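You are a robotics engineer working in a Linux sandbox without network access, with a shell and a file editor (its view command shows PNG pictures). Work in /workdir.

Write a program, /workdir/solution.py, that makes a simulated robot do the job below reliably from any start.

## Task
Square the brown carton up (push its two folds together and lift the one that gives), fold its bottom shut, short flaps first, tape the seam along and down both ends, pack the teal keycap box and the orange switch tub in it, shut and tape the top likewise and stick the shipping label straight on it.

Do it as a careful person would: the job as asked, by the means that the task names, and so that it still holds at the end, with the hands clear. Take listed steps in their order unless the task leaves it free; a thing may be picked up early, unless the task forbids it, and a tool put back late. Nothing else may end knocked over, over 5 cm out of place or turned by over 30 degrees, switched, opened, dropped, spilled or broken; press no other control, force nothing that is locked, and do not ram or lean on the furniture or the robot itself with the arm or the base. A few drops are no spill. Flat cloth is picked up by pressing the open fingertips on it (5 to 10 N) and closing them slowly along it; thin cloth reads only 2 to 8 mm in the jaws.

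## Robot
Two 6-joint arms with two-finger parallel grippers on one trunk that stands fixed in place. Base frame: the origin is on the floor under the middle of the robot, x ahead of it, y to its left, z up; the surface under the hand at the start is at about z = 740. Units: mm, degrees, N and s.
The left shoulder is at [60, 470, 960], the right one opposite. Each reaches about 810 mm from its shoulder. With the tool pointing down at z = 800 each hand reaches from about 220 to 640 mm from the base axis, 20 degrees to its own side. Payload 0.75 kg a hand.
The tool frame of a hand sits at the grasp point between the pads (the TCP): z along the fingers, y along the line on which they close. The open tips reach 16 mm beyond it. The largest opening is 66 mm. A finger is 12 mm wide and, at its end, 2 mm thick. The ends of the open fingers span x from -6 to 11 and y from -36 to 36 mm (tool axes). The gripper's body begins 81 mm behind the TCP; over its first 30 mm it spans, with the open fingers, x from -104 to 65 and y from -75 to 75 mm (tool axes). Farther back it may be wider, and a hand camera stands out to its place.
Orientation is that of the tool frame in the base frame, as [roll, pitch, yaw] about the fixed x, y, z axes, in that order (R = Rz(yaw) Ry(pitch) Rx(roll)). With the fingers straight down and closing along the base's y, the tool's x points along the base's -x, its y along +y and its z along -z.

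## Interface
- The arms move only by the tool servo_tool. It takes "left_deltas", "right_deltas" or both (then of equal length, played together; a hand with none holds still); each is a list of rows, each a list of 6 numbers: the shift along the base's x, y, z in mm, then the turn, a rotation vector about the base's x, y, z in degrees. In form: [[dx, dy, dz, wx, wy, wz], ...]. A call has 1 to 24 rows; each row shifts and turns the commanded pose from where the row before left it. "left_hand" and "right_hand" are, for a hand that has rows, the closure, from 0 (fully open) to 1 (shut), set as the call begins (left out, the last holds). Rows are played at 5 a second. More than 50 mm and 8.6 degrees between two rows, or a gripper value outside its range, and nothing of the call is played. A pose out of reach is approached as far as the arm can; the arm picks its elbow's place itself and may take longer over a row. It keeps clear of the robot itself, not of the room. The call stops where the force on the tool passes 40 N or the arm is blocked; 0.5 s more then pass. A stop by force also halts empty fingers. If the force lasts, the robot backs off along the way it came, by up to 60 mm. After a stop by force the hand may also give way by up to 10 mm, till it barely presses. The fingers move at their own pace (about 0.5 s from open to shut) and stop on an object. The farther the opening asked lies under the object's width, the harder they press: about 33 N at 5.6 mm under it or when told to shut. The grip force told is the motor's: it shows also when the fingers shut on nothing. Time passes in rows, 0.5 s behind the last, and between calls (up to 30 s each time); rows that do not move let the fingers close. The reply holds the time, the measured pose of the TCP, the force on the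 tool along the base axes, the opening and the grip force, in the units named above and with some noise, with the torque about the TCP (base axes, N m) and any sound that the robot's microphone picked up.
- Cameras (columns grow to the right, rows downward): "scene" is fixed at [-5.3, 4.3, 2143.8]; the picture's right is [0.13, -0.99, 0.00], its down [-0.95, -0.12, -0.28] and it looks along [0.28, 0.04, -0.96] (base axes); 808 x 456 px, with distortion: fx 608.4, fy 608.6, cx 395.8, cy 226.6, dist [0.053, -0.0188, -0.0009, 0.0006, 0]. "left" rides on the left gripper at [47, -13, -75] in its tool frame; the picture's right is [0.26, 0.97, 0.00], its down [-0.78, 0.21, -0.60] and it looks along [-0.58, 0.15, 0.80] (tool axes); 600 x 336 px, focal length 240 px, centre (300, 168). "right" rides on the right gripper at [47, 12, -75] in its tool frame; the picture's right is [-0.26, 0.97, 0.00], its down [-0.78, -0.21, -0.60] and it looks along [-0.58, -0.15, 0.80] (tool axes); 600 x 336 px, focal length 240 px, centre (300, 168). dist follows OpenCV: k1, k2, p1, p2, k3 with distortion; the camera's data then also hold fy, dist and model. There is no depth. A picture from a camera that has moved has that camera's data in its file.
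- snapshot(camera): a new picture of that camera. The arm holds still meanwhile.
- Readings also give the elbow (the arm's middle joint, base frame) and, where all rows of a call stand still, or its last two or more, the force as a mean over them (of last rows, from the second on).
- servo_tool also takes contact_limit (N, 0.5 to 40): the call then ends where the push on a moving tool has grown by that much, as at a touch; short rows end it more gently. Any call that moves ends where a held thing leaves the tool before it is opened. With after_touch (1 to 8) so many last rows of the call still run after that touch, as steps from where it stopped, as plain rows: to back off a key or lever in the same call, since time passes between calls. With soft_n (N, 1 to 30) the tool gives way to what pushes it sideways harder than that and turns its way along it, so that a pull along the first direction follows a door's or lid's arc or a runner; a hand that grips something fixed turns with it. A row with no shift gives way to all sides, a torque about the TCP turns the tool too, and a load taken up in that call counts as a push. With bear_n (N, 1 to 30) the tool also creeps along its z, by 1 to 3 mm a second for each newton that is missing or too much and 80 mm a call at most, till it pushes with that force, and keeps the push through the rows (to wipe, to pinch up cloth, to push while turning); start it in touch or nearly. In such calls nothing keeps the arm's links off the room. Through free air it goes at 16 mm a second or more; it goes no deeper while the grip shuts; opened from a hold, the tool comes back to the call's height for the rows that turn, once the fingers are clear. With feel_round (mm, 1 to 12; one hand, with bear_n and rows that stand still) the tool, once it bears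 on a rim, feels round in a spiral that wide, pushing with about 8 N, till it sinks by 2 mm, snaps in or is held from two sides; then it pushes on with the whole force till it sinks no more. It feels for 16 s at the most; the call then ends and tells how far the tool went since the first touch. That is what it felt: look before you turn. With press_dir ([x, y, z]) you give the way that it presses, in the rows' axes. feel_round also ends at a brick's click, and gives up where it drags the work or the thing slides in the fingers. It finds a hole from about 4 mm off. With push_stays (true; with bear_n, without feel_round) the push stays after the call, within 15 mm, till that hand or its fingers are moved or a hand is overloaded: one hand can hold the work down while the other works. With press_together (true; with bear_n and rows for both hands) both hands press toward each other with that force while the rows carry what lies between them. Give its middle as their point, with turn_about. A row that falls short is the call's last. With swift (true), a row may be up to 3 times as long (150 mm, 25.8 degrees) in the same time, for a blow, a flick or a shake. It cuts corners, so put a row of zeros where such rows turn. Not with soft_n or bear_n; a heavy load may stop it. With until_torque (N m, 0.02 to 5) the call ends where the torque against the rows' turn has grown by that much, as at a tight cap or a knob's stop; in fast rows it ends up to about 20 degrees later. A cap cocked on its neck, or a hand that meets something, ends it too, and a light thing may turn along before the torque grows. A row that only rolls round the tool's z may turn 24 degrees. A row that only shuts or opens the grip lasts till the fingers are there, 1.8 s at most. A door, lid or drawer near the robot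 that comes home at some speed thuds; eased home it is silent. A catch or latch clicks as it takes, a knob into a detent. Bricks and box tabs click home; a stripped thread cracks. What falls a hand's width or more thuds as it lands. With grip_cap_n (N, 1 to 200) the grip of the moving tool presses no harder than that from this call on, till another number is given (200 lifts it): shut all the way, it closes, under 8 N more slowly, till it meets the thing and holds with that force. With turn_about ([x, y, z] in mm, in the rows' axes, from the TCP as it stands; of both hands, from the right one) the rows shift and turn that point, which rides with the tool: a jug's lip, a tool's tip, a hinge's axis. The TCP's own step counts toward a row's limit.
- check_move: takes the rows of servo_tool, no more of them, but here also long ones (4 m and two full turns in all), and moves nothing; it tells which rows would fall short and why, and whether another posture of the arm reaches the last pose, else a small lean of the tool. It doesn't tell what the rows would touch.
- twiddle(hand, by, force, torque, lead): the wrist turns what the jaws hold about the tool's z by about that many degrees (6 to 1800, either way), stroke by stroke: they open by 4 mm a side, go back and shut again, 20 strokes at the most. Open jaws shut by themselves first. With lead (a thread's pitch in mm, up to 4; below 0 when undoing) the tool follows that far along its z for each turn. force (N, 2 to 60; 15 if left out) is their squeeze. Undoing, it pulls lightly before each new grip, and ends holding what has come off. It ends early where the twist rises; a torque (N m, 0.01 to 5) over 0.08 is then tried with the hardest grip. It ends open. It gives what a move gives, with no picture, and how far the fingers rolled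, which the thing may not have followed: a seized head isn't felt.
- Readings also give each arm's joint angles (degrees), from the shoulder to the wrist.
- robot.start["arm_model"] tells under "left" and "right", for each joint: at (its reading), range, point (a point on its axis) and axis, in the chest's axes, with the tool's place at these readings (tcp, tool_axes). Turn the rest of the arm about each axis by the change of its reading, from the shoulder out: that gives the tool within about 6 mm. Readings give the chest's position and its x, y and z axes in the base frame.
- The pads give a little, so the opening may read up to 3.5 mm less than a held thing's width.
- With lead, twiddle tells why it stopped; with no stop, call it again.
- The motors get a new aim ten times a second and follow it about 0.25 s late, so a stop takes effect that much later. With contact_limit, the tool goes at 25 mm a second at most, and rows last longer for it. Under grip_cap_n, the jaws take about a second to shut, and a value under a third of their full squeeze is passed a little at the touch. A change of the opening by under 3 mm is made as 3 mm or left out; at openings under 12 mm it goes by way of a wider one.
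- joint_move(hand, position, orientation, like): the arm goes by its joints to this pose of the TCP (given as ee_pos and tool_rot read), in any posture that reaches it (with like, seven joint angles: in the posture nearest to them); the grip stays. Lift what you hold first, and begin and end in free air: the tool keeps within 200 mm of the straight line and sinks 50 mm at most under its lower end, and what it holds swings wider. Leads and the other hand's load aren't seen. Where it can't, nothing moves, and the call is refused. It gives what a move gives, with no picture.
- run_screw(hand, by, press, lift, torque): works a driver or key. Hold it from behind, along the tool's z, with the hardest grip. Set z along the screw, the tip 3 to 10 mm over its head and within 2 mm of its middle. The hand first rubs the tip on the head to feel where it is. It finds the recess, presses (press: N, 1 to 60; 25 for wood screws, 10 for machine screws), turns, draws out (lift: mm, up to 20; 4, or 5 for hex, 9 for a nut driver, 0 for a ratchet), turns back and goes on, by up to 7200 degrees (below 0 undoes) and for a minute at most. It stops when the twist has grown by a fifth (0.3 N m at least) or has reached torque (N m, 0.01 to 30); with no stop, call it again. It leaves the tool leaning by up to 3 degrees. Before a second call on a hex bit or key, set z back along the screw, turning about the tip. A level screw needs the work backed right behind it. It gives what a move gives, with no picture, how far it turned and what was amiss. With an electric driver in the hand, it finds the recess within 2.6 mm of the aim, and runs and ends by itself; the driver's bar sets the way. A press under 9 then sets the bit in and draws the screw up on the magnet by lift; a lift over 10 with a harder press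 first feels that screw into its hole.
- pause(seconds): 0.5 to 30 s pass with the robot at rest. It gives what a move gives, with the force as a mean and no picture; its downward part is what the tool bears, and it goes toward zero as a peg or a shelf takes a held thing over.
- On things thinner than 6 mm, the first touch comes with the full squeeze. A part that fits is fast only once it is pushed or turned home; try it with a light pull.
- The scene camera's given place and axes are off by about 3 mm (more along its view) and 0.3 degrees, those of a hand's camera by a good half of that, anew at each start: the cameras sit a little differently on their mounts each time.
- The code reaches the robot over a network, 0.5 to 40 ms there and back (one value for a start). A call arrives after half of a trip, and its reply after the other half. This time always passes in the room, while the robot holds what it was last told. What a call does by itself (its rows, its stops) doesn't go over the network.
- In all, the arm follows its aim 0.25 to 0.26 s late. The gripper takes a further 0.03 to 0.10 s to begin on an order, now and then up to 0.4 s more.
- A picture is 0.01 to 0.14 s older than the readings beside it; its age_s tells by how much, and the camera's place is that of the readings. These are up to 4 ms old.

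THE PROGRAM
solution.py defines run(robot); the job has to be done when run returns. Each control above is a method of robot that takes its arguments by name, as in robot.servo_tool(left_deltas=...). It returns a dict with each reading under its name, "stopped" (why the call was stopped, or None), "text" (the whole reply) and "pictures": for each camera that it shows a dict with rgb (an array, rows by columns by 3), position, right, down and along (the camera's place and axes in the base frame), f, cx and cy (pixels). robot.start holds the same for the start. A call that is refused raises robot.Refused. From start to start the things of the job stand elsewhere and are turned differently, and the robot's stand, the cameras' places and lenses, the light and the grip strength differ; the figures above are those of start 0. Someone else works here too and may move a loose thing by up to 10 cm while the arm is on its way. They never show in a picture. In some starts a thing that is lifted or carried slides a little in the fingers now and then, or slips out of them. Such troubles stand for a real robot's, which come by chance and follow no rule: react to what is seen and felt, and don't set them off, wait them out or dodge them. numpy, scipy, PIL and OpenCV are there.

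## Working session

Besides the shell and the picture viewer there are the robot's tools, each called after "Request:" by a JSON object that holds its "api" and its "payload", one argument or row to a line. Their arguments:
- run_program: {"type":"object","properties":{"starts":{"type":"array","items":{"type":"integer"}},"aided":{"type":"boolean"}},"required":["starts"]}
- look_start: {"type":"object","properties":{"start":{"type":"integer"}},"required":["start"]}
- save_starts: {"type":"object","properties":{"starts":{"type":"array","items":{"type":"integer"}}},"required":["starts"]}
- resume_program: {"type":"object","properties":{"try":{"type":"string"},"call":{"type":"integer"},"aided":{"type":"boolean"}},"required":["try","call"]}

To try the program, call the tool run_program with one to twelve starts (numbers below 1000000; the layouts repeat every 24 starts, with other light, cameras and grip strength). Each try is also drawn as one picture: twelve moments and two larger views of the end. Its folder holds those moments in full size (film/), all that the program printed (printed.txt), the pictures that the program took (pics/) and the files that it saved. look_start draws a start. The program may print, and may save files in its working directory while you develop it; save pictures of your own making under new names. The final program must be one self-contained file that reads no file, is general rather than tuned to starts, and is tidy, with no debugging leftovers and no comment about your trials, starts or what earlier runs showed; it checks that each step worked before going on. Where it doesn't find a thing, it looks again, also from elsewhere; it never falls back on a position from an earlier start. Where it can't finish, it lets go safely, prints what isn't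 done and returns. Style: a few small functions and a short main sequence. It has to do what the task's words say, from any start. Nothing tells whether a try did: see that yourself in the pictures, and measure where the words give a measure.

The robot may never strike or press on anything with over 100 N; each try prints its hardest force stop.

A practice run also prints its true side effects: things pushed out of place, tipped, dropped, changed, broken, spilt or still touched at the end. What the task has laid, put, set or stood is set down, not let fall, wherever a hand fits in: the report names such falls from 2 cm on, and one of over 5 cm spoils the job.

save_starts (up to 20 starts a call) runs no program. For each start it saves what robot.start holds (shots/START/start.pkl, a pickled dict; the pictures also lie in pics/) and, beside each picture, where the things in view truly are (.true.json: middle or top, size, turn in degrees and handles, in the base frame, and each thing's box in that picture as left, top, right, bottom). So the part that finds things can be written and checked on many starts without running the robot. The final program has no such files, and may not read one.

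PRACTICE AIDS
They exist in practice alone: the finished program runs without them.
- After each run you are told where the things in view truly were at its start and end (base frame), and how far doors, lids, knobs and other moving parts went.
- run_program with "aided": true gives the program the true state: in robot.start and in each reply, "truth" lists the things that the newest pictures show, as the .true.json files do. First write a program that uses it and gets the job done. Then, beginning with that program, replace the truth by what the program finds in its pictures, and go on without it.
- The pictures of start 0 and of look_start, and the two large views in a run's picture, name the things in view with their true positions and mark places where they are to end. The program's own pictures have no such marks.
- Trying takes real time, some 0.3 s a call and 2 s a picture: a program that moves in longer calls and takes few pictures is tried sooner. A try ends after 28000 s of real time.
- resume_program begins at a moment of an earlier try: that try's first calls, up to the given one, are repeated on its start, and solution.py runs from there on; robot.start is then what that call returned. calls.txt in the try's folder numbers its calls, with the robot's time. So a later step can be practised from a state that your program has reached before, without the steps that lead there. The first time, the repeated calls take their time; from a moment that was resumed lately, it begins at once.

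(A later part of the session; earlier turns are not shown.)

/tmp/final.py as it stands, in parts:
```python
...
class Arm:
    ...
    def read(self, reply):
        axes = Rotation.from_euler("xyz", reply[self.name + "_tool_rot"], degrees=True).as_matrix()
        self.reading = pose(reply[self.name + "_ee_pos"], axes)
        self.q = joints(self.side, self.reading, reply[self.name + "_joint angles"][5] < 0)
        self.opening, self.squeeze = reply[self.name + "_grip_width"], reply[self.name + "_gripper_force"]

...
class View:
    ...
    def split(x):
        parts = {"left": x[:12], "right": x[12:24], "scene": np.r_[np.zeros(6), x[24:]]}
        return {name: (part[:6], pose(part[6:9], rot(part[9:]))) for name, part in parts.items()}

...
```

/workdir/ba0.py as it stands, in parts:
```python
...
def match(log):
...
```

View /workdir/v/a.png

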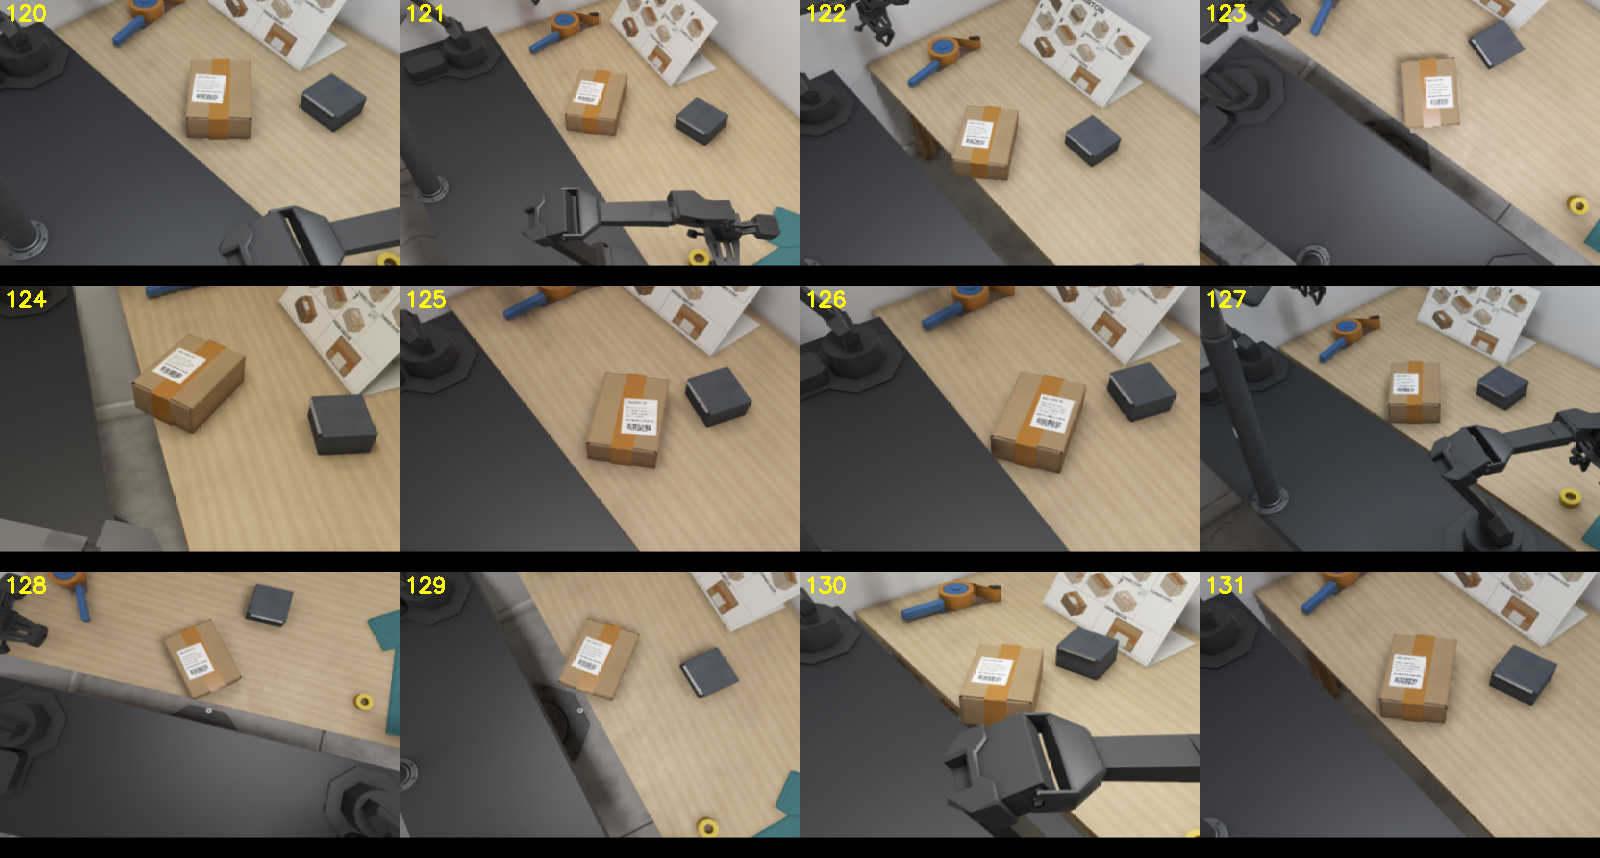

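```bash
cd /workdir; sed -n 1,330p s2/g_tape.py
```

```text
# ---------------------------------------------------------------- taping

def gun_grasp(slant):
    """The left hand on the tape gun's handle. Fingers that lie slantwise across it are not pried apart so easily."""
    return pose((-38, -17, 15), rot_y(-slant) @ aim(-UP, (0, -1, 0))) @ pose((0, 0, -9))


ROLLER, NOSE, SLANT = vec(142, -51, 30), vec(148, 0, 0), 44
FIRST_GRASP, GUN_GRASP = gun_grasp(0), gun_grasp(SLANT)
GUN_SHAPE = ([(35 + 40 * cos(a), 8 + 40 * sin(a), z, 15) for a in range(0, 360, 36) for z in (14, 44)]
             + [(x, -18, 29, 18) for x in (-140, -110, -80)] + [(142, -51, z, 13) for z in (12, 46)])

# For each way that a fallen gun may lie: where it can be held, and how it is led from there until it lies right.
HANDLES = {GUN: vec((-70, -120), -18, 32), ON_EDGE: vec((25, -25), 0, 32), OVERTURNED: vec((-32, -36), 0, 29)}
RIGHTING = {GUN: np.eye(4)[None], ON_EDGE: tip_at(vec(0, -25, 0), rot_x(vec(0, 25, 50)), vec(0, -25, 0)),
            OVERTURNED: pose(vec((0, 0, 75, 145, 220, 220), 0, (280, 247, 244, 222, 176, 0)))}

NEAR_END, FAR_END = (-1, 1), (1, 56)  # the end walls: which side they are on, and how the gun leans there
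LEG = 44  # how far the roller goes down them

# Between the end walls: where the roller is (x, z), how the gun leans, and how hard it presses down.
OVER_THE_EDGE = [(-126, 2, -4, 0), (-126, 26, -4, 0)]
ONTO_THE_TOP = [(-94, 26, -4, 0), (-92, 10, -4, 9)]
ALONG_THE_TOP = [(-75, 9, 0, 12), (-25, 10, 9, 17), (40, 10, 10, 17), (85, 10, 11, 17)]
OFF_THE_TOP = [(100, 10, 22, 13), (112, 12, 42, 3), (133, 4, 56, 0), (133, -19, 56, 0)]


def gun_pose(x, z, lean):
    """The hanging gun in the frame of the carton's top, with its roller at x and z."""
    return tip_at(vec(x, 0, z), aim((0, 1, 0), (-cos(lean), 0, sin(lean))), ROLLER)


WAITING = shifted(gun_pose(-145, 35, -4), (0, 90, 0))
STROKE = np.array([WAITING, *(gun_pose(*at) for at in ((-146, 24, -11), (-125, -50, -14), (40, 12, 8), (130, 0, 66),
                                                       (130, -50, 66), (150, -50, 35), (155, 30, 10)))])
DRAGGED = pose((3, -5, 0), rot_z(4))  # how far the carton may go along as its long flaps are pressed shut


def holding_choices(arm):
    """Ways for the open right hand to press both long flaps shut, clear of the gun at the near end.

    The fingers come down well across the seam, so that neither gets in between the flaps, and only then turn."""
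    x, tilt, way = combinations((35, 50, 65), (37, 44), (38, 44))
    poses = np.stack([tip_at(vec(x, 0, up), rot_z(np.minimum(way, most)) @ rot_y(180 - tilt))
                      for up, most in ((65, 24), (26, 24), (16, 90), (0, 90), (65, 90))], 1)
    gun = gun_pose(-85, 15, -4)
    return poses[hand_gaps(arm, poses[:, -2:], [block(gun, (-153, -60, 0), (150, 60, 58))] + hand_blocks(gun @ GUN_GRASP, 22), OPEN) > 8]


def holding_margins(rig, tops):
    """The margins of these ways on some tops. The robot stops where the right forearm comes near the hand with the gun."""
    poses = tops[:, None, None] @ holding_choices(rig.right)
    elbow, wrist, _ = chain(-1, joints(-1, poses[:, :, -2:]))
    forearm = apply(inverse(tops @ DRAGGED)[:, None], np.linspace(elbow, wrist, 8))
    other_hand = [part for at in ((-120, -55, 0), (-120, -15, 0), (-90, 20, -4)) for part in hand_blocks(gun_pose(*at) @ GUN_GRASP, OPEN)]
    return np.minimum(margins(rig, rig.right, poses, opening=OPEN), distances(forearm, other_hand).min((0, 3)) - 66)


def taping_scores(rig, sites):
    top = rig.carton.top
    stroke = raised(np.r_[STROKE, DRAGGED @ STROKE[1:3]], top)[None] @ GUN_GRASP
    needs = [reaching(rig, rig.left, stroke, held=in_tool(GUN_GRASP, GUN_SHAPE), opening=22),
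             lambda sites: holding_margins(rig, raised(sites, top))]
    return site_scores(sites, needs, crampedness(rig, sites) + remoteness(sites, 385, 60, 42, 6))


def elbow_room(rig):
    """A point of the table round which the gun can be turned."""
    return vec(rig.edge / 2 + 290, 415, TABLE)


def rising_way(rig, grip, grasp=GUN_GRASP):
    """From a grip on the lying gun: poses in which it turns slantwise in the fingers, and those in which it swings upright.

    The gun's nose stays on the table until it nearly hangs."""
    shares = np.linspace(0, 1, 7)
    tipped = grip @ inverse(FIRST_GRASP) @ tip_at(NOSE, rot_y(SLANT * shares), NOSE)
    slanting = tipped @ stepped(FIRST_GRASP, difference(FIRST_GRASP, grasp) * shares[:, None])
    way = -np.sign(joints(1, grip)[5])
    end = vec(*elbow_room(rig)[:2] - (0, 10 * way), 125 * way - 8, 65)
    x, y, yaw, tilt = np.linspace((*origin(tipped[-1])[:2], end[2] + wrap(yaw_of(tipped[0]) - end[2]), SLANT), end, 9)[1:].T
    swinging = pose(vec(x, y, TABLE + NOSE[0] * sin(tilt) - 2), rot_z(yaw) @ rot_y(tilt)) @ grasp
    return list(slanting), [*swinging, pose((*end[:2], TABLE + 185), rot_z(end[2]) @ rot_y(75)) @ grasp]


def hold_gun(rig, grasp):
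    rig.gun_grasp = grasp
    rig.left.hold(in_tool(grasp, GUN_SHAPE), 4.0, apply(inverse(grasp), (20, 0, 28)), apply(inverse(grasp), ROLLER))


def gun_grip(arm, place):
    """The hand on the lying gun, twisted as little as the wrist allows."""
    twists = np.arange(-14, 15, 2)
    choices = place @ pose(origin(FIRST_GRASP), rot_z(twists) @ FIRST_GRASP[:3, :3])
    return choices[(np.abs(twists) + 99 * (arm.room(arm.joints(choices)) < 6)).argmin()]


def raise_gun(rig):
    arm = rig.left
    grip, = approach(rig, arm, GUN, lambda place: [gun_grip(arm, place)], 50)
    take_hold(rig, arm, GUN, grip)
    hold_gun(rig, GUN_GRASP)
    del rig.places[GUN]
    slanting, swinging = rising_way(rig, grip)
    rig.follow({arm: slanting}, step=10, grip_cap_n=6)
    rig.move({arm: arm.target}, grip_cap_n=200)
    rig.follow({arm: swinging}, step=20, turn=5, batch=12)
    check_grip(arm, GUN)


def lower_gun(rig):
    arm, way = rig.left, np.concatenate(rising_way(rig, gun_grip(rig.left, rig.gun_home), rig.gun_grasp))[::-1]
    misses = [norm(difference(arm.pose, T) * (1, 1, 1, 3, 3, 3)) for T in way]
    if min(misses) > 90:
        travel(rig, {arm: way[0]})
    rig.follow({arm: list(way[np.argmin(misses) * (min(misses) <= 90):])}, step=15, turn=4, batch=12, grip_cap_n=200)
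    let_go(rig, arm, 50)


def gun_can_rise(rig):
    arm = rig.left
    q = arm.joints(np.concatenate(rising_way(rig, gun_grip(arm, rig.places[GUN]))))
    spheres = np.r_[hand_spheres(arm, 50), in_tool(GUN_GRASP, GUN_SHAPE)]
    log('can rise', arm.room(q).min().round(), gaps(arm, q, spheres, surroundings(rig, [GUN])[1:] + rig.carton.blocks()).round())  # DEV
    return arm.room(q).min() > 0 and gaps(arm, q, spheres, surroundings(rig, [GUN])[1:] + rig.carton.blocks()).min() > -5


def tug_gun(rig, name):
    """Draw the stray gun by its handle to where there is room, and lay it the right way up."""
    arm = rig.left
    point, lean, tilt, spin = combinations((0, 1), (0, -18, 18, -32, 32), (0, -20, 20, -40, 40), (0, 180))
    grasps = pose(HANDLES[name][point], rot_x(lean) @ rot_y(180 + tilt) @ rot_z(spin))

    def plan(place):
        drawn = shifted(place, (elbow_room(rig) - apply(place, HANDLES[name][1] + (95, 0, 0))) * (1, 1, 0))
        choices = np.insert(np.array([place, *(drawn @ RIGHTING[name])]) @ grasps[:, None], 1, place @ grasps @ HOVER, 1)
        around = rig.carton.blocks() + [block(place, *box) for box in THINGS[name].boxes[1:]]
        return best_poses(rig, arm, choices, [around] * 2, 56, [name], cost=np.abs(lean) / 3 + np.abs(tilt) / 10)

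    pick, _, *way = approach(rig, arm, name, plan, 56)
    take_hold(rig, arm, name, pick)
    del rig.places[name]
    rig.follow({arm: way}, step=12, turn=4, batch=12, grip_cap_n=10 if name == OVERTURNED else 200)
    withdraw(rig)


def fetch_gun(rig):
    """Lift the gun until it hangs, from wherever it is."""
    for _ in range(4):
        name = seek(rig, GUN)
        if name == GUN and gun_can_rise(rig):
            return raise_gun(rig)
        tug_gun(rig, name)
    raise Failed("the tape gun lies where it cannot be lifted")


def put_gun_back(rig):
    """Lay the tape gun where it was at first. If it has slipped out of the fingers, fetch it."""
    park(rig, rig.right)
    for _ in range(3):
        if len(rig.left.held):
            lower_gun(rig)
        if seek(rig, GUN) == GUN and norm(difference(rig.gun_home, rig.places[GUN]) * (1, 1, 1, 2, 2, 2)) < 40:
            return
        fetch_gun(rig)
    raise Failed("the tape gun does not go back to its place")


def fit_gun(hand_pose, views):
    """The hand's pose on the gun, which may have slid and turned in the fingers, and how well that fits the views."""
    def grasps(p):
        return pose(origin(GUN_GRASP) + p[..., 3:], rot_y(-p[..., 0]) @ rot_x(p[..., 1]) @ rot_z(p[..., 2]) @ GUN_GRASP[:3, :3])

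    def model(p):
        return placed(hand_pose @ inverse(grasps(p)), dashed(*GUN_UNDERSIDE)), None

    fits = [fit(views, model, (turn, 0, 0, 0, 0, 0), (12, 5, 4, 12, 8, 12), ((0, 3, 4, 5), range(6))) for turn in (-25, -10, 5)]
    best, quality = max(fits, key=lambda found: found[1])
    return grasps(best), quality


def measure_gun(rig):
    """Where the hand is on the hanging gun, as the other hand's camera shows it."""
    arm, frame = rig.left, rig.carton.frame
    travel(rig, {arm: frame @ WAITING @ GUN_GRASP})
    gun, views = arm.pose @ inverse(GUN_GRASP), []
    for ways in (range(140, 161, 5), range(80, 101, 5)):
        views += views_from(rig, {rig.right: vantage(rig, rig.right, apply(gun, (40, 0, 29)), 270, (55, 65, 75), ways)})[1:]
    grasp, quality = fit_gun(arm.pose, views)
    gun_note(rig, grasp, quality)  # DEV
    if quality < 0.2:
        raise Failed("the tape gun does not show in the hand")
    hold_gun(rig, grasp)


def hold_flaps(rig):
    """Press both long flaps shut with the open right hand."""
    arm, carton = rig.right, rig.carton
    above, *landing, T, _ = carton.frame @ holding_choices(arm)[pick_best(arm, holding_margins(rig, carton.frame[None])[0])]
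    travel(rig, {arm: above}, OPEN)
    rig.move({arm: raised(above, -10)})
    rig.settle(arm)
    rig.follow({arm: [(down, -3 * UP) for down in landing]}, step=6, turn=4)
    rig.move({arm: (T, -24 * UP)}, step=6, grips={arm: 60})
    views = [View(rig), View(rig, arm), View(rig, rig.left)]
    shut, quality = Carton(carton.frame, carton.top, 0, [90] * 4).fitted(views, 12, 10, 0, 0)
    carton_note(carton, shut, quality, 3)  # DEV
    if quality < 0.08 or abs(origin(arm.pose)[2] - origin(T)[2]) > 10:
        raise Failed("the long flaps do not press shut")
    lengthwise = apply(inverse(carton.frame), origin(shut.frame))[0]  # the hands hide the ends, so this shows poorly
    carton.frame = shut.frame @ pose((-np.clip(0.8 * lengthwise, -10, 10), 0, 0))
    return T


def press(rig, arm, points, obstacles, force, tilts=(10, 20, 30, 40)):
    """Press on some points in turn with the shut fingertips, and stay on the last."""
    axes = best_axes(rig, arm, lambda axes: [tip_at(point + up * UP, axes) for up in (0, 40) for point in points[::3]],
                     [obstacles] * 2 * len(points[::3]), tilts)
    travel(rig, {arm: tip_at(points[0] + 40 * UP, axes)}, 0)
    for point in points:
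        rig.follow({arm: [raised(arm.target, 15)] * (point is not points[0]) + [tip_at(point + 12 * UP, axes)]})
        rig.move({arm: (tip_at(point, axes), -force * UP)}, step=6)


class Roller:
    """Leads the roller of the gun in the left hand over the carton. Tape only sticks where it presses with some 5 N.

    Pushing on an end wall pries the gun askew in the fingers. Their opening tells how far, and the hand makes up for it."""

    def __init__(self, rig):
        self.rig, self.snug, self.shift = rig, rig.left.opening, 0

    def grasp(self, side):
        pried = side * np.interp(self.rig.left.opening - self.snug, (0.1, 0.5, 1.2, 2.4, 4), (0, 3.5, 6.5, 9, 11))
        return pose(origin(self.rig.gun_grasp), rot_z(pried) @ self.rig.gun_grasp[:3, :3])

    def place(self, side=0):
        return apply(inverse(self.rig.carton.frame) @ self.rig.left.pose @ inverse(self.grasp(side)), ROLLER) - (self.shift, 0, 0)

    def lead(self, x, z, lean, down=0, onward=0, step=6, side=0, y=0):
        """Go to a place and push down and along the seam. Returns where the roller has come to."""
        rig, gun = self.rig, shifted(gun_pose(x, z, lean), (self.shift, y, 0))
        rig.heard, down = "", min(down, 0.66 * rig.left.squeeze)  # a harder push may topple the gun in the fingers
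        rig.move({rig.left: pushing(rig.carton.frame, gun @ self.grasp(side), onward, 0, -down)}, step=step)
        tape_note(rig, self.grasp(side), (round(x), z, lean, down, float(onward), rig.heard))  # DEV
        return self.place(side)

    def press_wall(self, side, lean, z, push):
        """Roll along an end wall. Returns what was heard."""
        self.lead(side * np.clip(side * self.place(side)[0], 110, 128), z, lean, onward=-side * push, side=side)
        return self.rig.heard

    def catch(self, end, heights):
        """Rub on an end wall, harder and harder, until tape is heard to come off the roll. Returns a push that will do."""
        for _ in range(3):
            before = self.place(end[0])[0]
            if "rip" in self.press_wall(*end, heights[0], 4):
                return 5.5
            if abs(self.place(end[0])[0] - before) < 2:
                break
        for push in (4, 5, 6, 7):
            if any("rip" in self.press_wall(*end, z, push) for z in heights):
                return max(push + 0.5, 5.5)
        raise Failed("the tape does not catch on the carton")


def tape_near_end(roller):
    roller.lead(-140, 20, -4, step=15)
    if roller.lead(-130, -LEG, -4, step=15)[2] > 15 - LEG:
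        raise Failed("the tape gun does not get down beside the carton")
    push = roller.catch(NEAR_END, (-LEG, 18 - LEG))
    for z in (-LEG, -28, -14):
        roller.press_wall(*NEAR_END, z, push)
    roller.shift = np.clip(roller.place(-1)[0] + 119, 0, 12)
    roller.press_wall(*NEAR_END, -2, push)
    for station in OVER_THE_EDGE:
        roller.lead(*station)
    stray = max(roller.place()[1] - 2, 0)  # the roller keeps to the track on which it lands
    for station, y in zip(ONTO_THE_TOP, (-1.5 * stray, -stray / 2)):
        roller.lead(*station, y=y)
    if roller.place()[2] < 5:
        raise Failed("the tape gun does not get onto the carton")


def tape_far_end(roller):
    for station in OFF_THE_TOP:
        roller.lead(*station)
    push = roller.catch(FAR_END, (-19, -31))
    for z in (-38, -4 - LEG):
        roller.press_wall(*FAR_END, z, push)
    for lean in (44, 36, 30, 24):
        if "snap" in roller.press_wall(FAR_END[0], lean, -4 - LEG, 4) and lean < 40:
            break
    roller.lead(150, -LEG, 35, step=10)
    roller.lead(155, 30, 10, step=10)


def run_tape(rig):
    """Lay tape up the near end, along the seam and down the far end, and cut it."""
    (left, right), carton, roller = rig.arms, rig.carton, Roller(rig)
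    held = hold_flaps(rig)
    tape_near_end(roller)
    rig.move({right: raised(held, 60)}, step=12)
    park(rig, right)
    for station in ALONG_THE_TOP:
        if abs(roller.lead(*station, onward=1, step=10)[2] - 11) > 11:
            raise Failed("the tape gun runs off the seam")
    carton.flaps[:] = 90
    press(rig, right, [apply(carton.frame, (-50, -45, 0))], carton.blocks(range(4)) + arm_blocks(left), 20, (20, 30, 40, 45))
    tape_far_end(roller)
    rig.move({right: raised(right.pose, 60)})


def tape_contrast(views, carton):
    """For places up the near end, along the seam and down the far end: how much redder they are than the card beside them."""
    x, z = vec(-109, -109, *range(-90, 91, 20), 109, 109), vec(-27, -14, *[0] * 10, -14, -27)
    points = apply(carton.frame, vec(x[:, None], vec(-10, 10, -58, -48, 48, 58), z[:, None] - 1))
    normals, redder, seen = vec(np.sign(x) * (z < 0), 0, z == 0) @ carton.frame[:3, :3].T, 0, 0
    for view in views:
        facing = np.maximum((unit(origin(view.pose) - points[:, 0]) * normals).sum(1) - 0.25, 0) * view.sample(view.free, points).min(1)
        red, _, blue = np.moveaxis(np.log(view.sample(cv2.blur(view.rgb, (3, 3)), points) + 1.0), -1, 0)
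        redder, seen = redder + facing * ((red - blue)[:, :2].min(1) - np.median((red - blue)[:, 2:], 1)), seen + facing
    log('tape', np.int32(100 * redder / (seen + 1e-9)), np.round(seen[[0, 1, 6, -2, -1]], 1))  # DEV
    return redder / (seen + 1e-9)


def check_tape(rig):
    """Look at both ends, and from further sides if need be: a gleam can hide the tape."""
```

```bash
cd /workdir; head -5 runs/113_start120/calls.txt | cut -c1-400; ls runs/113_start120/film runs/113_start129/film; ls runs/113_start120/pics | grep png | tr '\n' ' '
```

```text
1 2.0 s servo_tool
2 6.1 s servo_tool
3 6.2 s snapshot
4 10.5 s servo_tool
5 11.6 s pause
runs/113_start120/film:
00_0s.png
01_164s.png
02_450s.png
03_690s.png
04_893s.png
05_994s.png
06_1123s.png
07_1266s.png
08_1380s.png
09_1500s.png
10_1558s.png
11_1633s.png

runs/113_start129/film:
00_0s.png
01_238s.png
02_603s.png
03_878s.png
04_1075s.png
05_1248s.png
06_1427s.png
07_1566s.png
08_1633s.png
09_1741s.png
10_1766s.png
11_1848s.png
000_left.png 000_right.png 000_scene.png 004_scene.png 008_left.png 011_left.png 015_left.png 018_left.png 022_left.png 025_left.png 029_left.png 032_left.png 036_left.png 041_right.png 044_right.png 048_right.png 051_right.png 055_right.png 058_right.png 062_right.png 065_right.png 069_right.png 074_scene.png 075_left.png 080_scene.png 081_right.png 085_scene.png 086_right.png 090_right.png 111_scene.png 112_left.png 125_scene.png 126_left.png 170_scene.png 171_left.png 172_right.png 188_scene.png 189_left.png 190_right.png 210_scene.png 211_left.png 212_right.png 223_scene.png 224_left.png 225_right.png 263_scene.png 264_left.png 265_right.png 275_scene.png 276_left.png 277_right.png 281_scene.png 282_left.png 286_scene.png 287_left.png 290_left.png 302_scene.png 303_right.png 306_scene.png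 307_right.png 315_scene.png 316_right.png 317_left.png 369_scene.png 370_left.png 375_scene.png 376_left.png 377_right.png 388_scene.png 389_left.png 390_right.png 405_scene.png 406_left.png 407_right.png 417_scene.png 418_left.png 419_right.png 433_scene.png 434_left.png 435_right.png 438_scene.png 439_right.png 442_right.png 449_scene.png 450_left.png 465_scene.png 466_left.png 467_right.png 470_scene.png 471_right.png 475_right.png 478_scene.png 479_right.png 482_scene.png 483_right.png 494_scene.png 495_left.png 508_scene.png 509_left.png 510_right.png 524_scene.png 525_left.png 526_right.png 540_scene.png 541_left.png 542_right.png 578_scene.png 579_left.png 580_right.png 590_scene.png 591_left.png 592_right.png 596_scene.png 597_left.png 601_scene.png 602_left.png 607_left.png 618_scene.png 619_right.png 622_scene.png 623_right.png 631_scene.png 632_right.png 633_left.png 689_scene.png 690_left.png 699_scene.png 700_left.png 701_right.png 705_scene.png 706_left.png 710_scene.png 711_left.png 714_left.png 725_scene.png 726_right.png 729_scene.png 730_right.png 738_scene.png 739_right.png 740_left.png 795_scene.png 796_left.png 805_scene.png 806_left.png 807_right.png 811_scene.png 812_left.png 816_scene.png 817_left.png 822_left.png 833_scene.png 834_right.png 837_scene.png 838_right.png 846_scene.png 847_right.png 848_left.png 898_scene.png 899_left.png 904_scene.png 905_left.png 906_right.png 910_scene.png 911_left.png 912_right.png 915_scene.png 916_right.png 932_scene.png 933_left.png 936_scene.png 937_left.png 958_scene.png 959_left.png 960_right.png 
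```

```bash
cd /workdir; sed -n 330,385p s2/g_tape.py; n=$(grep -n "TROUBLE tape_seam" runs/110_start115/log.txt | head -1 | cut -d: -f1); sed -n "$((n-95)),$((n))p" runs/110_start115/log.txt | grep "roller\|TROUBLE\|gun\|carton #" | cut -c1-150
```

```text
    """Look at both ends, and from further sides if need be: a gleam can hide the tape."""
    frame, contrast = rig.carton.frame, 0
    for ways in ((25, 35, 45), (60, 70), (-10, 0, 10)):
        views = views_from(rig, {arm: vantage(rig, arm, apply(frame, (80 * arm.side, 0, -20)), 350, (45, 55),
                                              yaw_of(frame) + 90 + 90 * arm.side + vec(*ways)) for arm in rig.arms})
        rig.carton = rig.carton.sought(views) or rig.carton
        contrast = np.maximum(contrast, tape_contrast(views, rig.carton))
        if contrast.min() > 0.1:
            return
    raise Failed("the tape does not cover the seam and both ends")


def tape_seam(rig):
    fold_long_flaps(rig)
    bring(rig, slide_shut, taping_scores, range(34, 55, 4))
    park(rig, rig.right)
    try:
        fetch_gun(rig)
        measure_gun(rig)
        run_tape(rig)
    except Failed:
        withdraw(rig)
        raise
    finally:
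        with contextlib.suppress(Failed):
            persist(rig, put_gun_back, look=False)
        unload(rig)
    check_tape(rig)


# ---------------------------------------------------------------- turning the carton over and packing it

TURNS = np.r_[[0] * 4, np.linspace(0, 180, 9), 180, 180]
TURNING_WAY = pose(vec(0, 0, np.r_[108, 138, 155, 170, [175] * 9, 74, 60]), rot_y(-TURNS))  # frames of the carton's middle


def side_pose(side, spin, tilt, i, gap, up):
    """An open hand against a long wall, at some stage of the turn."""
    axes = rot_y(spin) @ aim((0, -side, 0), (1, 0, 0)) @ rot_y(tilt * cos(TURNS[i]))
    return raised(TURNING_WAY[i], up) @ tip_at(vec(0, side * (75 + gap), 0), axes)


def turning_choices(side):
    spin, tilt = combinations(range(0, 360, 15), (-12, 12))
    stations = [(0, 40, 120), (0, 40, 0), *((i, 0, 0) for i in range(0, len(TURNS), 2)), (-1, 40, 0), (-1, 40, 120)]
    return np.stack([side_pose(side, spin, tilt, *station) for station in stations], 1), spin, tilt


def turning_scores(rig, sites):
    needs = [reaching(rig, arm, turning_choices(arm.side)[0], opening=OPEN) for arm in rig.arms]
    return site_scores(sites, needs, crampedness(rig, sites, 120) + remoteness(sites, 385, 30, 8, 3))


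def turn_over(rig):
    """Take the upside-down carton between both hands by its long walls and turn it end over end."""
    if rig.carton.top == UPRIGHT:
carton #659 P126 q0.18 [394  78  35   0  90  90  90  90] 
 roller (-140, 20, -4, 0, 0.0, '') [-141.    1.   18.] -4  w21.8
 roller (-130, -44, -4, 0, 0.0, '') [-130.    4.  -48.] -4  w21.8
 roller (-128, -44, 1, 0, 4.0, '') [-118.    3.  -48.] 0  w21.8
 roller (-118, -44, 1, 0, 4.0, '') [-114.    3.  -48.] 0  w21.8
 roller (-114, -44, 1, 0, 4.0, '') [-115.    3.  -48.] 1  w22.0
 roller (-115, -44, 1, 0, 4.0, ' rip') [-115.    4.  -49.] 2  w22.1
 roller (-115, -44, 1, 0, 5.5, '') [-118.    3.  -49.] 3  w22.6
 roller (-118, -28, 1, 0, 5.5, ' rip') [-118.    2.  -32.] 2  w22.9
 roller (-118, -14, 1, 0, 5.5, ' rip') [-117.    1.  -18.] 1  w22.9
 roller (-119, -2, 1, 0, 5.5, ' rip') [-110.   -2.    1.] 0  w22.9
 roller (-126, 2, -4, 0, 0.0, '') [-124.    2.   -0.] -4  w21.8
 roller (-126, 26, -4, 0, 0.0, '') [-124.    2.   23.] -4  w21.8
 roller (-94, 26, -4, 0, 0.0, '') [-93.   3.  20.] -4  w21.8
 roller (-92, 10, -4, 9, 0.0, '') [-94.   3.   7.] -4  w21.8
 roller (-75, 9, 0, 12, 1.0, ' rip') [-73.   0.   6.] 0  w21.8
 roller (-25, 10, 9, 17, 1.0, ' rip, rip') [-24.   5.   5.] 9  w21.8
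 roller (40, 10, 10, 17, 1.0, ' rip, rip') [42.  6.  5.] 10  w21.8
 roller (85, 10, 11, 17, 1.0, ' rip') [88.  5.  4.] 11  w21.8
 roller (100, 10, 22, 13, 0.0, ' rip') [100.   4.   4.] 21  w21.8
 roller (112, 12, 42, 3, 0.0, '') [116.   4.   3.] 41  w21.8
 roller (133, 4, 56, 0, 0.0, '') [135.   3.  -1.] 56  w21.8
 roller (133, -19, 56, 0, 0.0, '') [133.   3. -23.] 56  w21.8
 roller (128, -19, 56, 0, -4.0, '') [123.   2. -23.] 57  w21.8
 roller (121, -19, 56, 0, -4.0, '') [122.   2. -21.] 57  w21.8
 roller (120, -19, 56, 0, -4.0, '') [121.   2. -21.] 56  w21.8
 roller (120, -31, 56, 0, -4.0, '') [123.   2. -35.] 56  w22.0
 roller (121, -19, 56, 0, -5.0, '') [126.   3. -33.] 53  w22.4
 roller (124, -31, 56, 0, -5.0, '') [127.   2. -34.] 55  w22.6
 roller (125, -19, 56, 0, -6.0, '') [127.   4. -29.] 55  w22.9
 roller (125, -31, 56, 0, -6.0, '') [127.   2. -30.] 56  w22.9
 roller (125, -19, 56, 0, -7.0, '') [126.   3. -22.] 56  w22.9
 roller (125, -31, 56, 0, -7.0, '') [126.   1. -28.] 57  w22.9
 route lower_gun:1975 l 4 16
 #701 lower_gun:1975 l[451 416 973] e[-1  2 -4] F[ 8  1 -4] w22.2   ['heard: snap'] 
 #702 lower_gun:1976 l[472 413 918] e[ 33 -53 154] F[-7  0 -2] w21.8    
 #703 lower_gun:1976 l[487 435 904] e[ 48 -30 141] F[-8  0  0] w21.8    
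 #704 lower_gun:1976 l[489 471 886] e[ 50   6 122] F[ 9 -1 -5] w21.8    
 #705 lower_gun:1976 l[438 465 773] e[-1  0  9] F[0 0 0] w21.8    
 #706 lower_gun:1976 l[439 465 767] e[ 0 -1  3] F[-1  0  9] w21.8    
find tape gun m0.66 q0.39 [475 491] 11
find upended tape gun m0.62 q0.10 [359 438] 33
find overturned tape gun m0.65 q0.18 [394 454] -162
TROUBLE tape_seam the tape does not catch on the carton #714 [('tape_far_end', 2148), ('catch', 2124)]
```

```bash
cd /workdir; cat > v_pics.py <<'EOF'
import sys,cv2,numpy as np
# v_pics.py run_start cols scale name...
r,cols,sc=sys.argv[1],int(sys.argv[2]),float(sys.argv[3]); a,b=r.split('_'); ims=[]
for n in sys.argv[4:]:
    im=cv2.imread(f'/workdir/runs/{a}_start{b}/pics/{n}.png')
    if 'scene' in n: im=im[90:330,150:580]
    im=cv2.resize(im,(int(600*sc),int(336*sc)),interpolation=cv2.INTER_CUBIC); cv2.putText(im,n,(4,18),0,.6,(0,255,255),2); ims.append(im)
while len(ims)%cols: ims.append(ims[0]*0)
cv2.imwrite('/workdir/v/a.png',np.vstack([np.hstack(ims[i:i+cols]) for i in range(0,len(ims),cols)]))
EOF
python3 v_pics.py 113_120 3 0.9 631_scene 632_right 633_left 699_scene 700_left 701_right 805_scene 806_left 807_right 904_scene 905_left 906_right
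```

```text
(no output)
```

View /workdir/v/a.png

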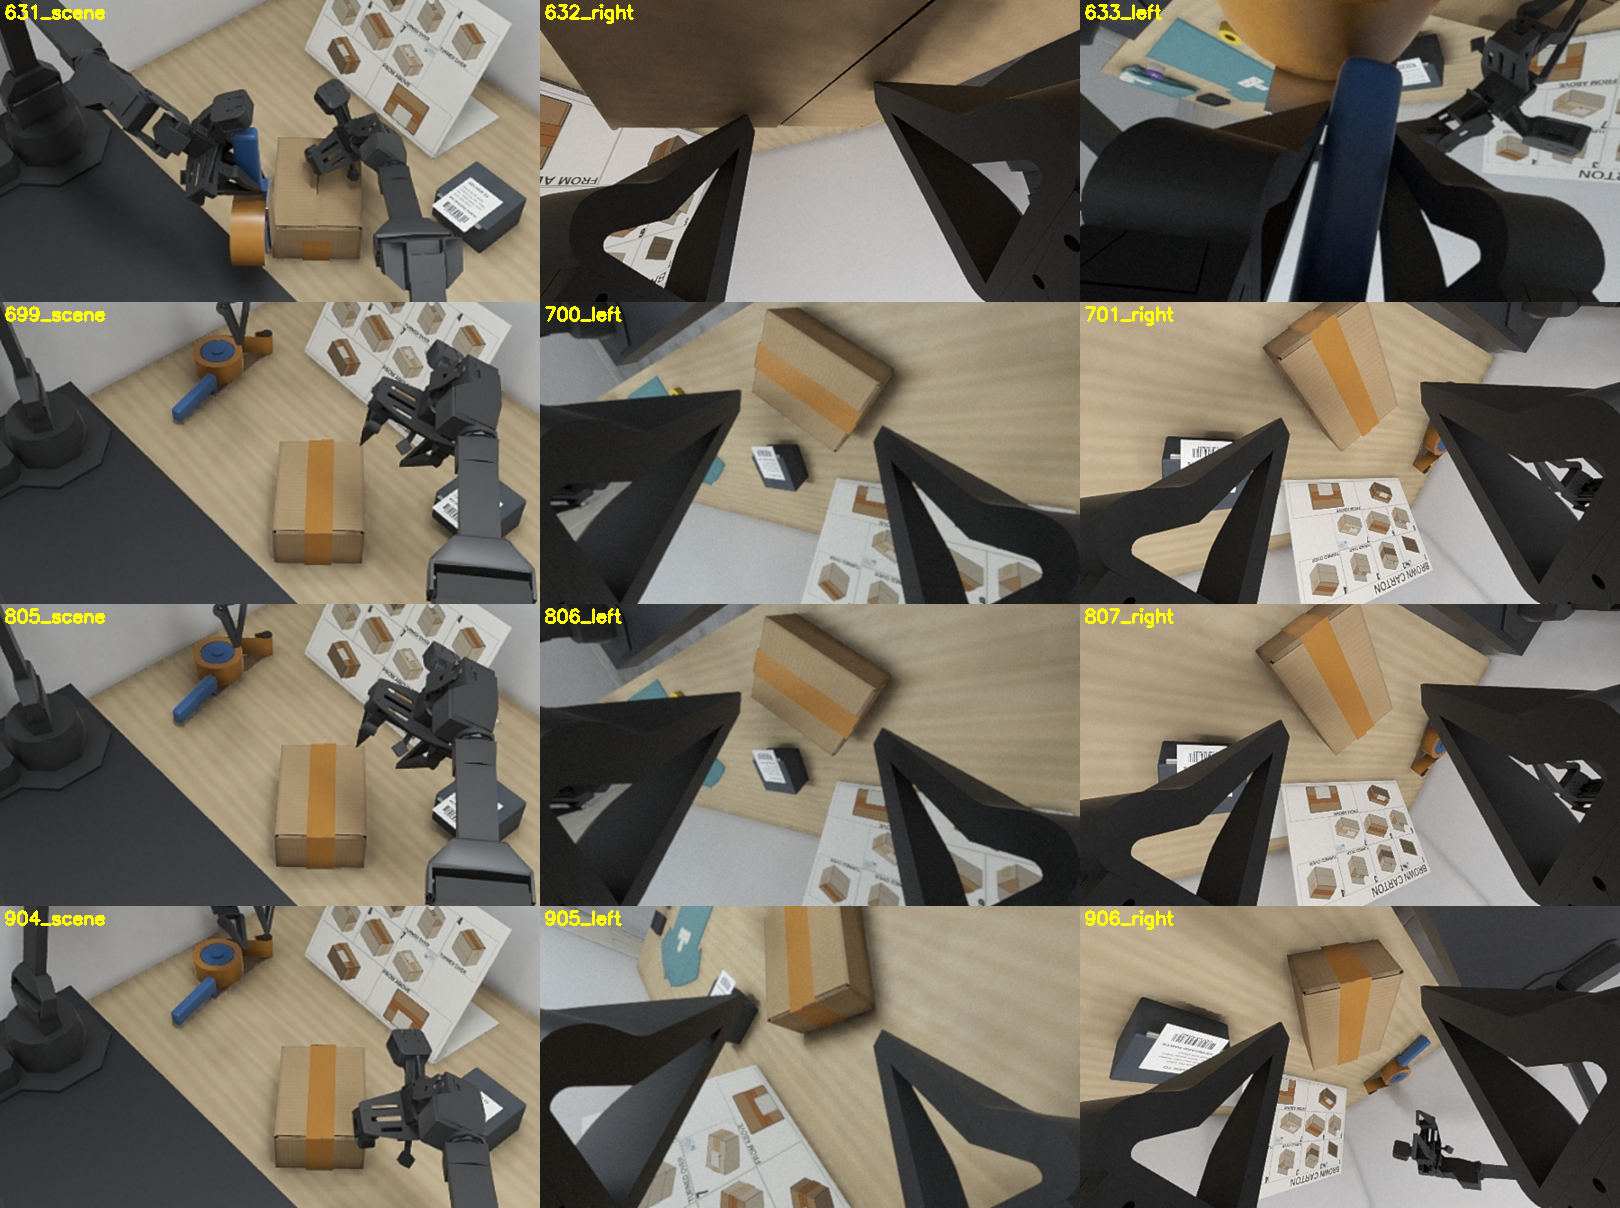

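```bash
cd /workdir; cat > t_far.py <<'EOF'
import glob,re,sys
for f in sorted(sum((glob.glob(a+'/log.txt') for a in sys.argv[1:]),[])):
    L=[l for l in open(f).read().split('\n') if l.startswith((' roller','TROUBLE','tape ','gun q'))]
    g=re.findall(r'STAGE.*grip ([\d.]+)',open(f).read())
    for i,l in enumerate(L):
        if l.startswith(' roller (85,'):
            out=[]
            for x in L[i:i+26]:
                if not x.startswith(' roller') or x.startswith(' roller (150'): break
                m=re.match(r" roller \((-?\d+), (-?\d+), (-?\d+), [\d.]+, (-?[\d.]+), '(.*)'\) \[ *(-?\d+)\. +(-?\d+)\. +(-?\d+)\.\] (-?\d+)",x)
                h='R'*m[5].count('rip')+'S'*m[5].count('snap')
                if float(m[4])<0: out.append('%s/%s:%s%s'%(m[6],m[8],m[4][1:].rstrip('0').rstrip('.'),h))
                elif int(m[1])<130: out.append(h or '.')
                elif h: out.append('air'+h)
            t=[x for x in L[i:] if x.startswith(('tape ','TROUBLE'))][0]
            print(f[5:-8].replace('start',''),g[-1][:2],' '.join(out[:13]),'FAIL' if 'TROUBLE' in t else '')
EOF
python3 t_far.py 'runs/110_*' 'runs/109_*'
```

```text
109_100 22 R . R 131/-28:4 134/-30:4R 134/-48:5.5R 133/-49:5.5 134/-52:4 135/-50:4S 
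109_100 22 R R . 132/-30:4 134/-31:4R 134/-46:5.5 133/-52:5.5R 134/-53:4RS 135/-51:4S 
109_101 20 R R . 129/-27:4 131/-30:4 130/-27:4 131/-32:4R 129/-34:5.5 131/-46:5.5R 132/-48:4 134/-47:4S 
109_101 20 R R . 125/-29:4 126/-30:4R 125/-41:5.5 126/-49:5.5R 127/-50:4 129/-48:4S 
109_102 33 R R . 134/-27:4R 132/-37:5.5 131/-47:5.5R 132/-49:4 134/-48:4S 
109_102 33 R R . 129/-29:4R 127/-39:5.5 127/-47:5.5 128/-49:4R 130/-50:4S 
109_103 25 R . R 132/-28:4 131/-27:4R 133/-42:5.5 134/-51:5.5R 133/-51:4 135/-49:4S 
109_103 25 R R . 129/-30:4 130/-30:4R 127/-41:5.5 130/-52:5.5R 128/-52:4RS 130/-49:4S 
109_104 33 R . . 132/-27:4R 129/-39:5.5 127/-47:5.5R 127/-50:4 128/-49:4S 
109_104 33 R . R 128/-21:4 126/-20:4 126/-20:4 126/-31:4R 125/-37:5.5 125/-46:5.5R 124/-48:4RS 125/-47:4S 
109_105 32 R . R 127/-22:4 125/-20:4 125/-20:4R 125/-33:5.5 126/-48:5.5R 131/-55:4 132/-52:4S 
109_105 32 R R . 125/-27:4R 122/-38:5.5 122/-48:5.5RRS 122/-54:4R 123/-52:4S 
109_106 24 R R . 125/-20:4 128/-23:4 130/-25:4R 127/-37:5.5 127/-47:5.5R 130/-53:4 133/-50:4S 
109_106 24 R R . 130/-28:4R 131/-45:5.5 130/-52:5.5R 132/-53:4 134/-50:4S 
109_107 33 R R . 130/-30:4 131/-30:4R 130/-39:5.5 130/-48:5.5R 130/-51:4 131/-50:4S 
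109_107 33 R R . 124/-24:4 124/-23:4 127/-27:4 126/-34:4R 125/-39:5.5 125/-49:5.5RRS 128/-56:4 128/-52:4S 
109_96 23 R R . 125/-27:4 127/-29:4 130/-30:4 128/-27:4 127/-33:4R 126/-40:5.5 126/-49:5.5R 127/-50:4 129/-50:4S 
109_96 23 R R . 125/-26:4 125/-26:4 129/-30:4R 128/-42:5.5 128/-47:5.5 129/-51:4R 131/-50:4S 
109_97 33 R R . 127/-24:4 126/-23:4 126/-23:4 126/-32:4R 124/-37:5.5 128/-51:5.5R 126/-50:4 132/-52:4S 
109_97 33 R R . 126/-23:4R 125/-37:5.5 125/-46:5.5R 124/-48:4 125/-48:4S 
109_98 33 R R . 127/-24:4R 125/-37:5.5 125/-44:5.5R 129/-53:4 131/-50:4S 
109_98 33 R R . 127/-25:4 126/-23:4 125/-23:4 129/-37:4R 128/-39:5.5 128/-48:5.5R 132/-52:4RRSS 134/-50:4S 
109_99 33 R R . 131/-23:4R 132/-39:5.5 130/-48:5.5R 132/-50:4 134/-50:4S 
109_99 33 R R . 127/-25:4R 126/-41:5.5 124/-47:5.5R 124/-47:4 126/-48:4S 
110_108 33 R R . 127/-24:4R 125/-33:5.5 124/-49:5.5R 127/-54:4 129/-53:4S 
110_108 33 R R . 125/-27:4R 124/-39:5.5 124/-50:5.5R 125/-53:4RS 126/-52:4S 
110_109 23 R R . 128/-28:4 130/-28:4 129/-28:4R 128/-38:5.5 129/-47:5.5R 130/-50:4 131/-49:4S 
110_109 23 R R . 130/-32:4 129/-29:4 128/-31:4R 128/-36:5.5 128/-48:5.5 129/-49:4R 130/-48:4S 
110_110 26 R . R 125/-27:4 127/-28:4 128/-29:4R 128/-43:5.5 128/-48:5.5R 129/-49:4 131/-49:4S 
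110_110 26 R R . 128/-30:4 128/-27:4 129/-27:4 129/-32:4R 128/-37:5.5 128/-48:5.5R 128/-50:4RRSS 130/-49:4S 
110_111 33 R R . 124/-23:4R 121/-38:5.5 123/-45:5.5R 122/-50:4 124/-49:4S 
110_111 33 R R . 124/-23:4R 122/-38:5.5 121/-46:5.5R 128/-56:4RS 131/-54:4S 
110_112 20 R . R 133/-31:4 133/-31:4R 133/-42:5.5R 133/-50:5.5 132/-52:4 133/-50:4S 
110_113 26 R R . 124/-25:4 121/-22:4R 121/-38:5.5 123/-53:5.5R 125/-54:4 128/-53:4S 
110_113 26 R R . 127/-23:4R 124/-38:5.5 126/-50:5.5RRS 129/-54:4 130/-52:4S 
110_114 23 R . R 135/-30:4 135/-29:4R 134/-39:5.5 134/-48:5.5R 134/-50:4 135/-48:4S 
110_114 23 R R . 124/-23:4R 129/-50:5.5 130/-56:5.5RS 129/-52:4 131/-50:4S 
110_115 32 R R . 121/-23:4 122/-24:4 124/-25:4R 125/-41:5.5R 124/-48:5.5R 125/-51:4 128/-51:4S 
110_115 32 R R . 123/-23:4 122/-21:4 121/-21:4 123/-35:4 126/-33:5 127/-34:5 127/-29:6 127/-30:6 126/-22:7 126/-28:7 FAIL
110_115 32 R R . 122/-24:4R 120/-37:5.5 122/-52:5.5R 125/-55:4RS 128/-53:4S 
110_116 33 R R . 127/-29:4R 121/-39:5.5 125/-57:5.5R 124/-52:4 125/-51:4S 
110_116 33 R R . 123/-27:4 125/-29:4 123/-25:4R 122/-40:5.5 123/-49:5.5R 122/-51:4RS 130/-54:4S 
110_117 31 R R . 129/-22:4R 126/-37:5.5 125/-45:5.5R 126/-51:4 136/-53:4S 
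110_117 31 R R . 127/-23:4 125/-21:4R 124/-37:5.5R 124/-46:5.5R 125/-50:4 127/-49:4S 
110_118 21 R R . 130/-29:4 129/-28:4R 128/-37:5.5 128/-47:5.5R 129/-49:4 129/-49:4S 
110_118 21 R R . 130/-28:4 130/-27:4R 133/-43:5.5 132/-49:5.5 133/-49:4R 134/-49:4RS 
110_119 33 R . R 126/-23:4R 124/-36:5.5 123/-50:5.5R 126/-56:4S 132/-56:4 133/-52:4 135/-47:4 
110_119 33 R R . 131/-31:4R 128/-40:5.5 128/-49:5.5R 128/-51:4RRRRSSSS 130/-51:4S 
```

```bash
cd /workdir; ls runs/113_start129/pics | grep png | tr '\n' ' ' | sed 's/.png//g'; python3 - <<'EOF'
import cv2,numpy as np
ims=[]
for n,(x,y) in (('700_left',(320,100)),('806_left',(320,100)),('905_left',(310,90)),('911_left',(300,120))):
    im=cv2.imread(f'/workdir/runs/113_start120/pics/{n}.png')[max(0,y-80):y+80,x-100:x+100]
    im=cv2.resize(im,(600,480),interpolation=cv2.INTER_CUBIC); cv2.putText(im,n,(4,18),0,.6,(0,255,255),2); ims.append(im)
cv2.imwrite('/workdir/v/a.png',np.vstack([np.hstack(ims[:2]),np.hstack(ims[2:])]))
EOF
```

```text
000_left 000_right 000_scene 004_scene 008_left 011_left 015_left 018_left 022_left 025_left 029_left 032_left 036_left 041_right 044_right 048_right 051_right 055_right 058_right 062_right 065_right 069_right 074_scene 075_left 079_scene 080_right 084_scene 085_right 090_right 1040_scene 1041_left 1046_scene 1047_left 1048_right 1052_scene 1053_left 1054_right 1057_scene 1058_right 1076_scene 1077_left 1080_scene 1081_left 1100_scene 1101_left 1102_right 111_scene 112_right 115_right 138_scene 139_left 152_scene 153_left 193_scene 194_left 195_right 210_scene 211_left 212_right 233_scene 234_left 235_right 246_scene 247_left 248_right 284_scene 285_left 286_right 295_scene 296_left 297_right 301_scene 302_left 307_scene 308_left 313_left 325_scene 326_right 329_scene 330_right 338_scene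 339_right 340_left 391_scene 392_left 397_scene 398_left 399_right 403_scene 404_left 405_right 409_scene 410_left 411_right 419_scene 420_left 421_right 425_scene 426_left 431_scene 432_left 437_left 448_scene 449_right 452_scene 453_right 461_scene 462_right 463_left 515_scene 516_left 521_scene 522_left 523_right 533_scene 534_left 535_right 550_scene 551_left 552_right 562_scene 563_left 564_right 578_scene 579_left 580_right 583_scene 584_right 587_right 594_scene 595_left 610_scene 611_left 612_right 615_scene 616_right 621_right 629_scene 630_left 645_scene 646_left 647_right 661_scene 662_left 663_right 677_scene 678_left 679_right 717_scene 718_left 719_right 728_scene 729_left 730_right 734_scene 735_left 740_scene 741_left 746_left 757_scene 758_right 761_scene 762_right 770_scene 771_right 772_left 828_scene 829_left 838_scene 839_left 840_right 844_scene 845_left 850_scene 851_left 855_left 866_scene 867_right 870_scene 871_right 879_scene 880_right 881_left 936_scene 937_left 946_scene 947_left 948_right 952_scene 953_left 958_scene 959_left 964_left 975_scene 976_right 979_scene 980_right 988_scene 989_right 990_left 
```

View /workdir/v/a.png

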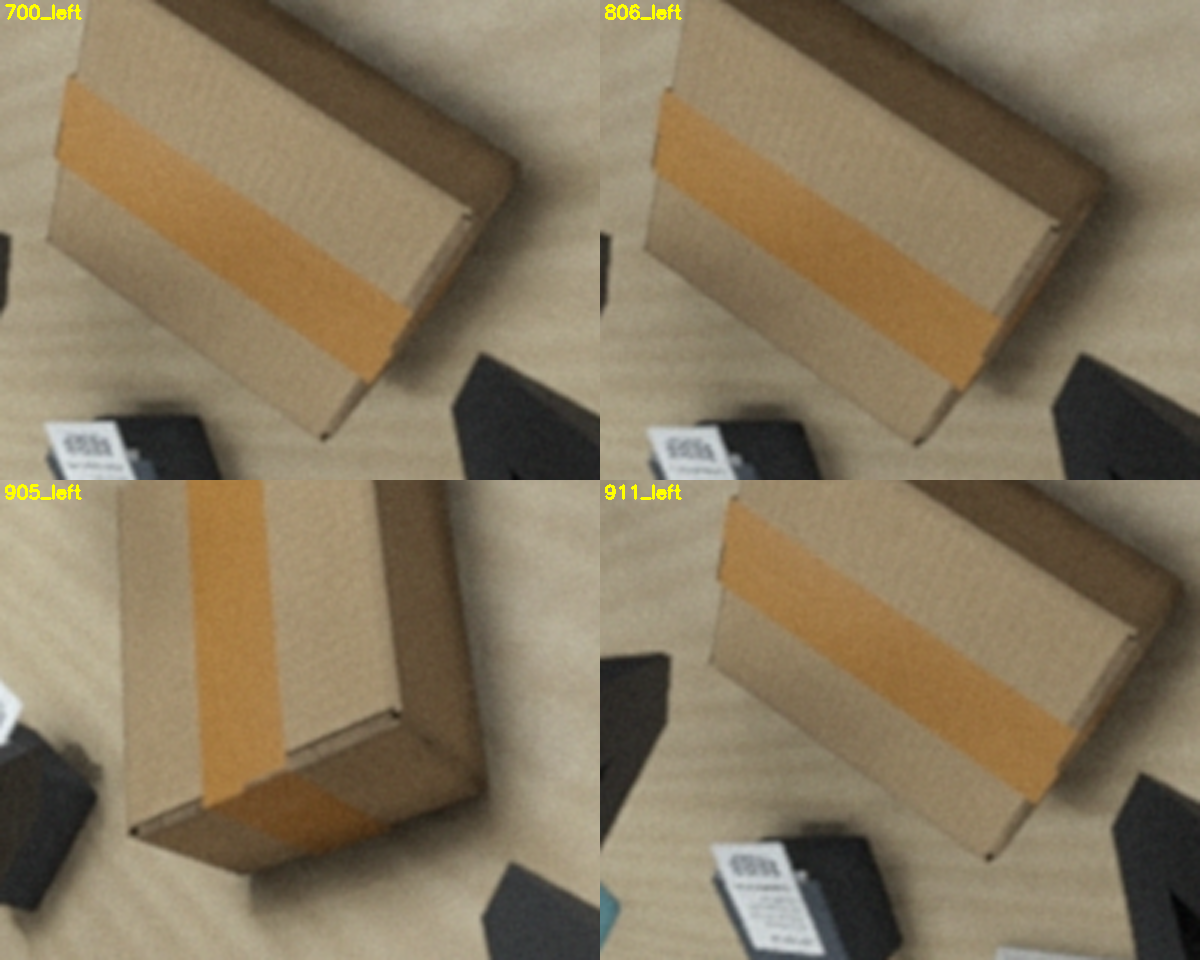

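```bash
cd /workdir; python3 v_pics.py 113_129 3 0.9 397_scene 398_left 399_right 403_scene 404_left 405_right 409_scene 410_left 411_right 521_scene 522_left 523_right; cp v/a.png v/b.png; python3 v_pics.py 113_125 3 0.9 728_right 731_scene 732_right 748_scene 749_left 752_scene 753_left 773_scene 774_left; grep -n "^LABEL_GOALS" s2/g_tape.py
```

```text
442:LABEL_GOALS = [pose((0, y, 0), rot_z(turn)) for y in (26, -26) for turn in (0, 180)]  # on one long flap, as in the leaflet
```

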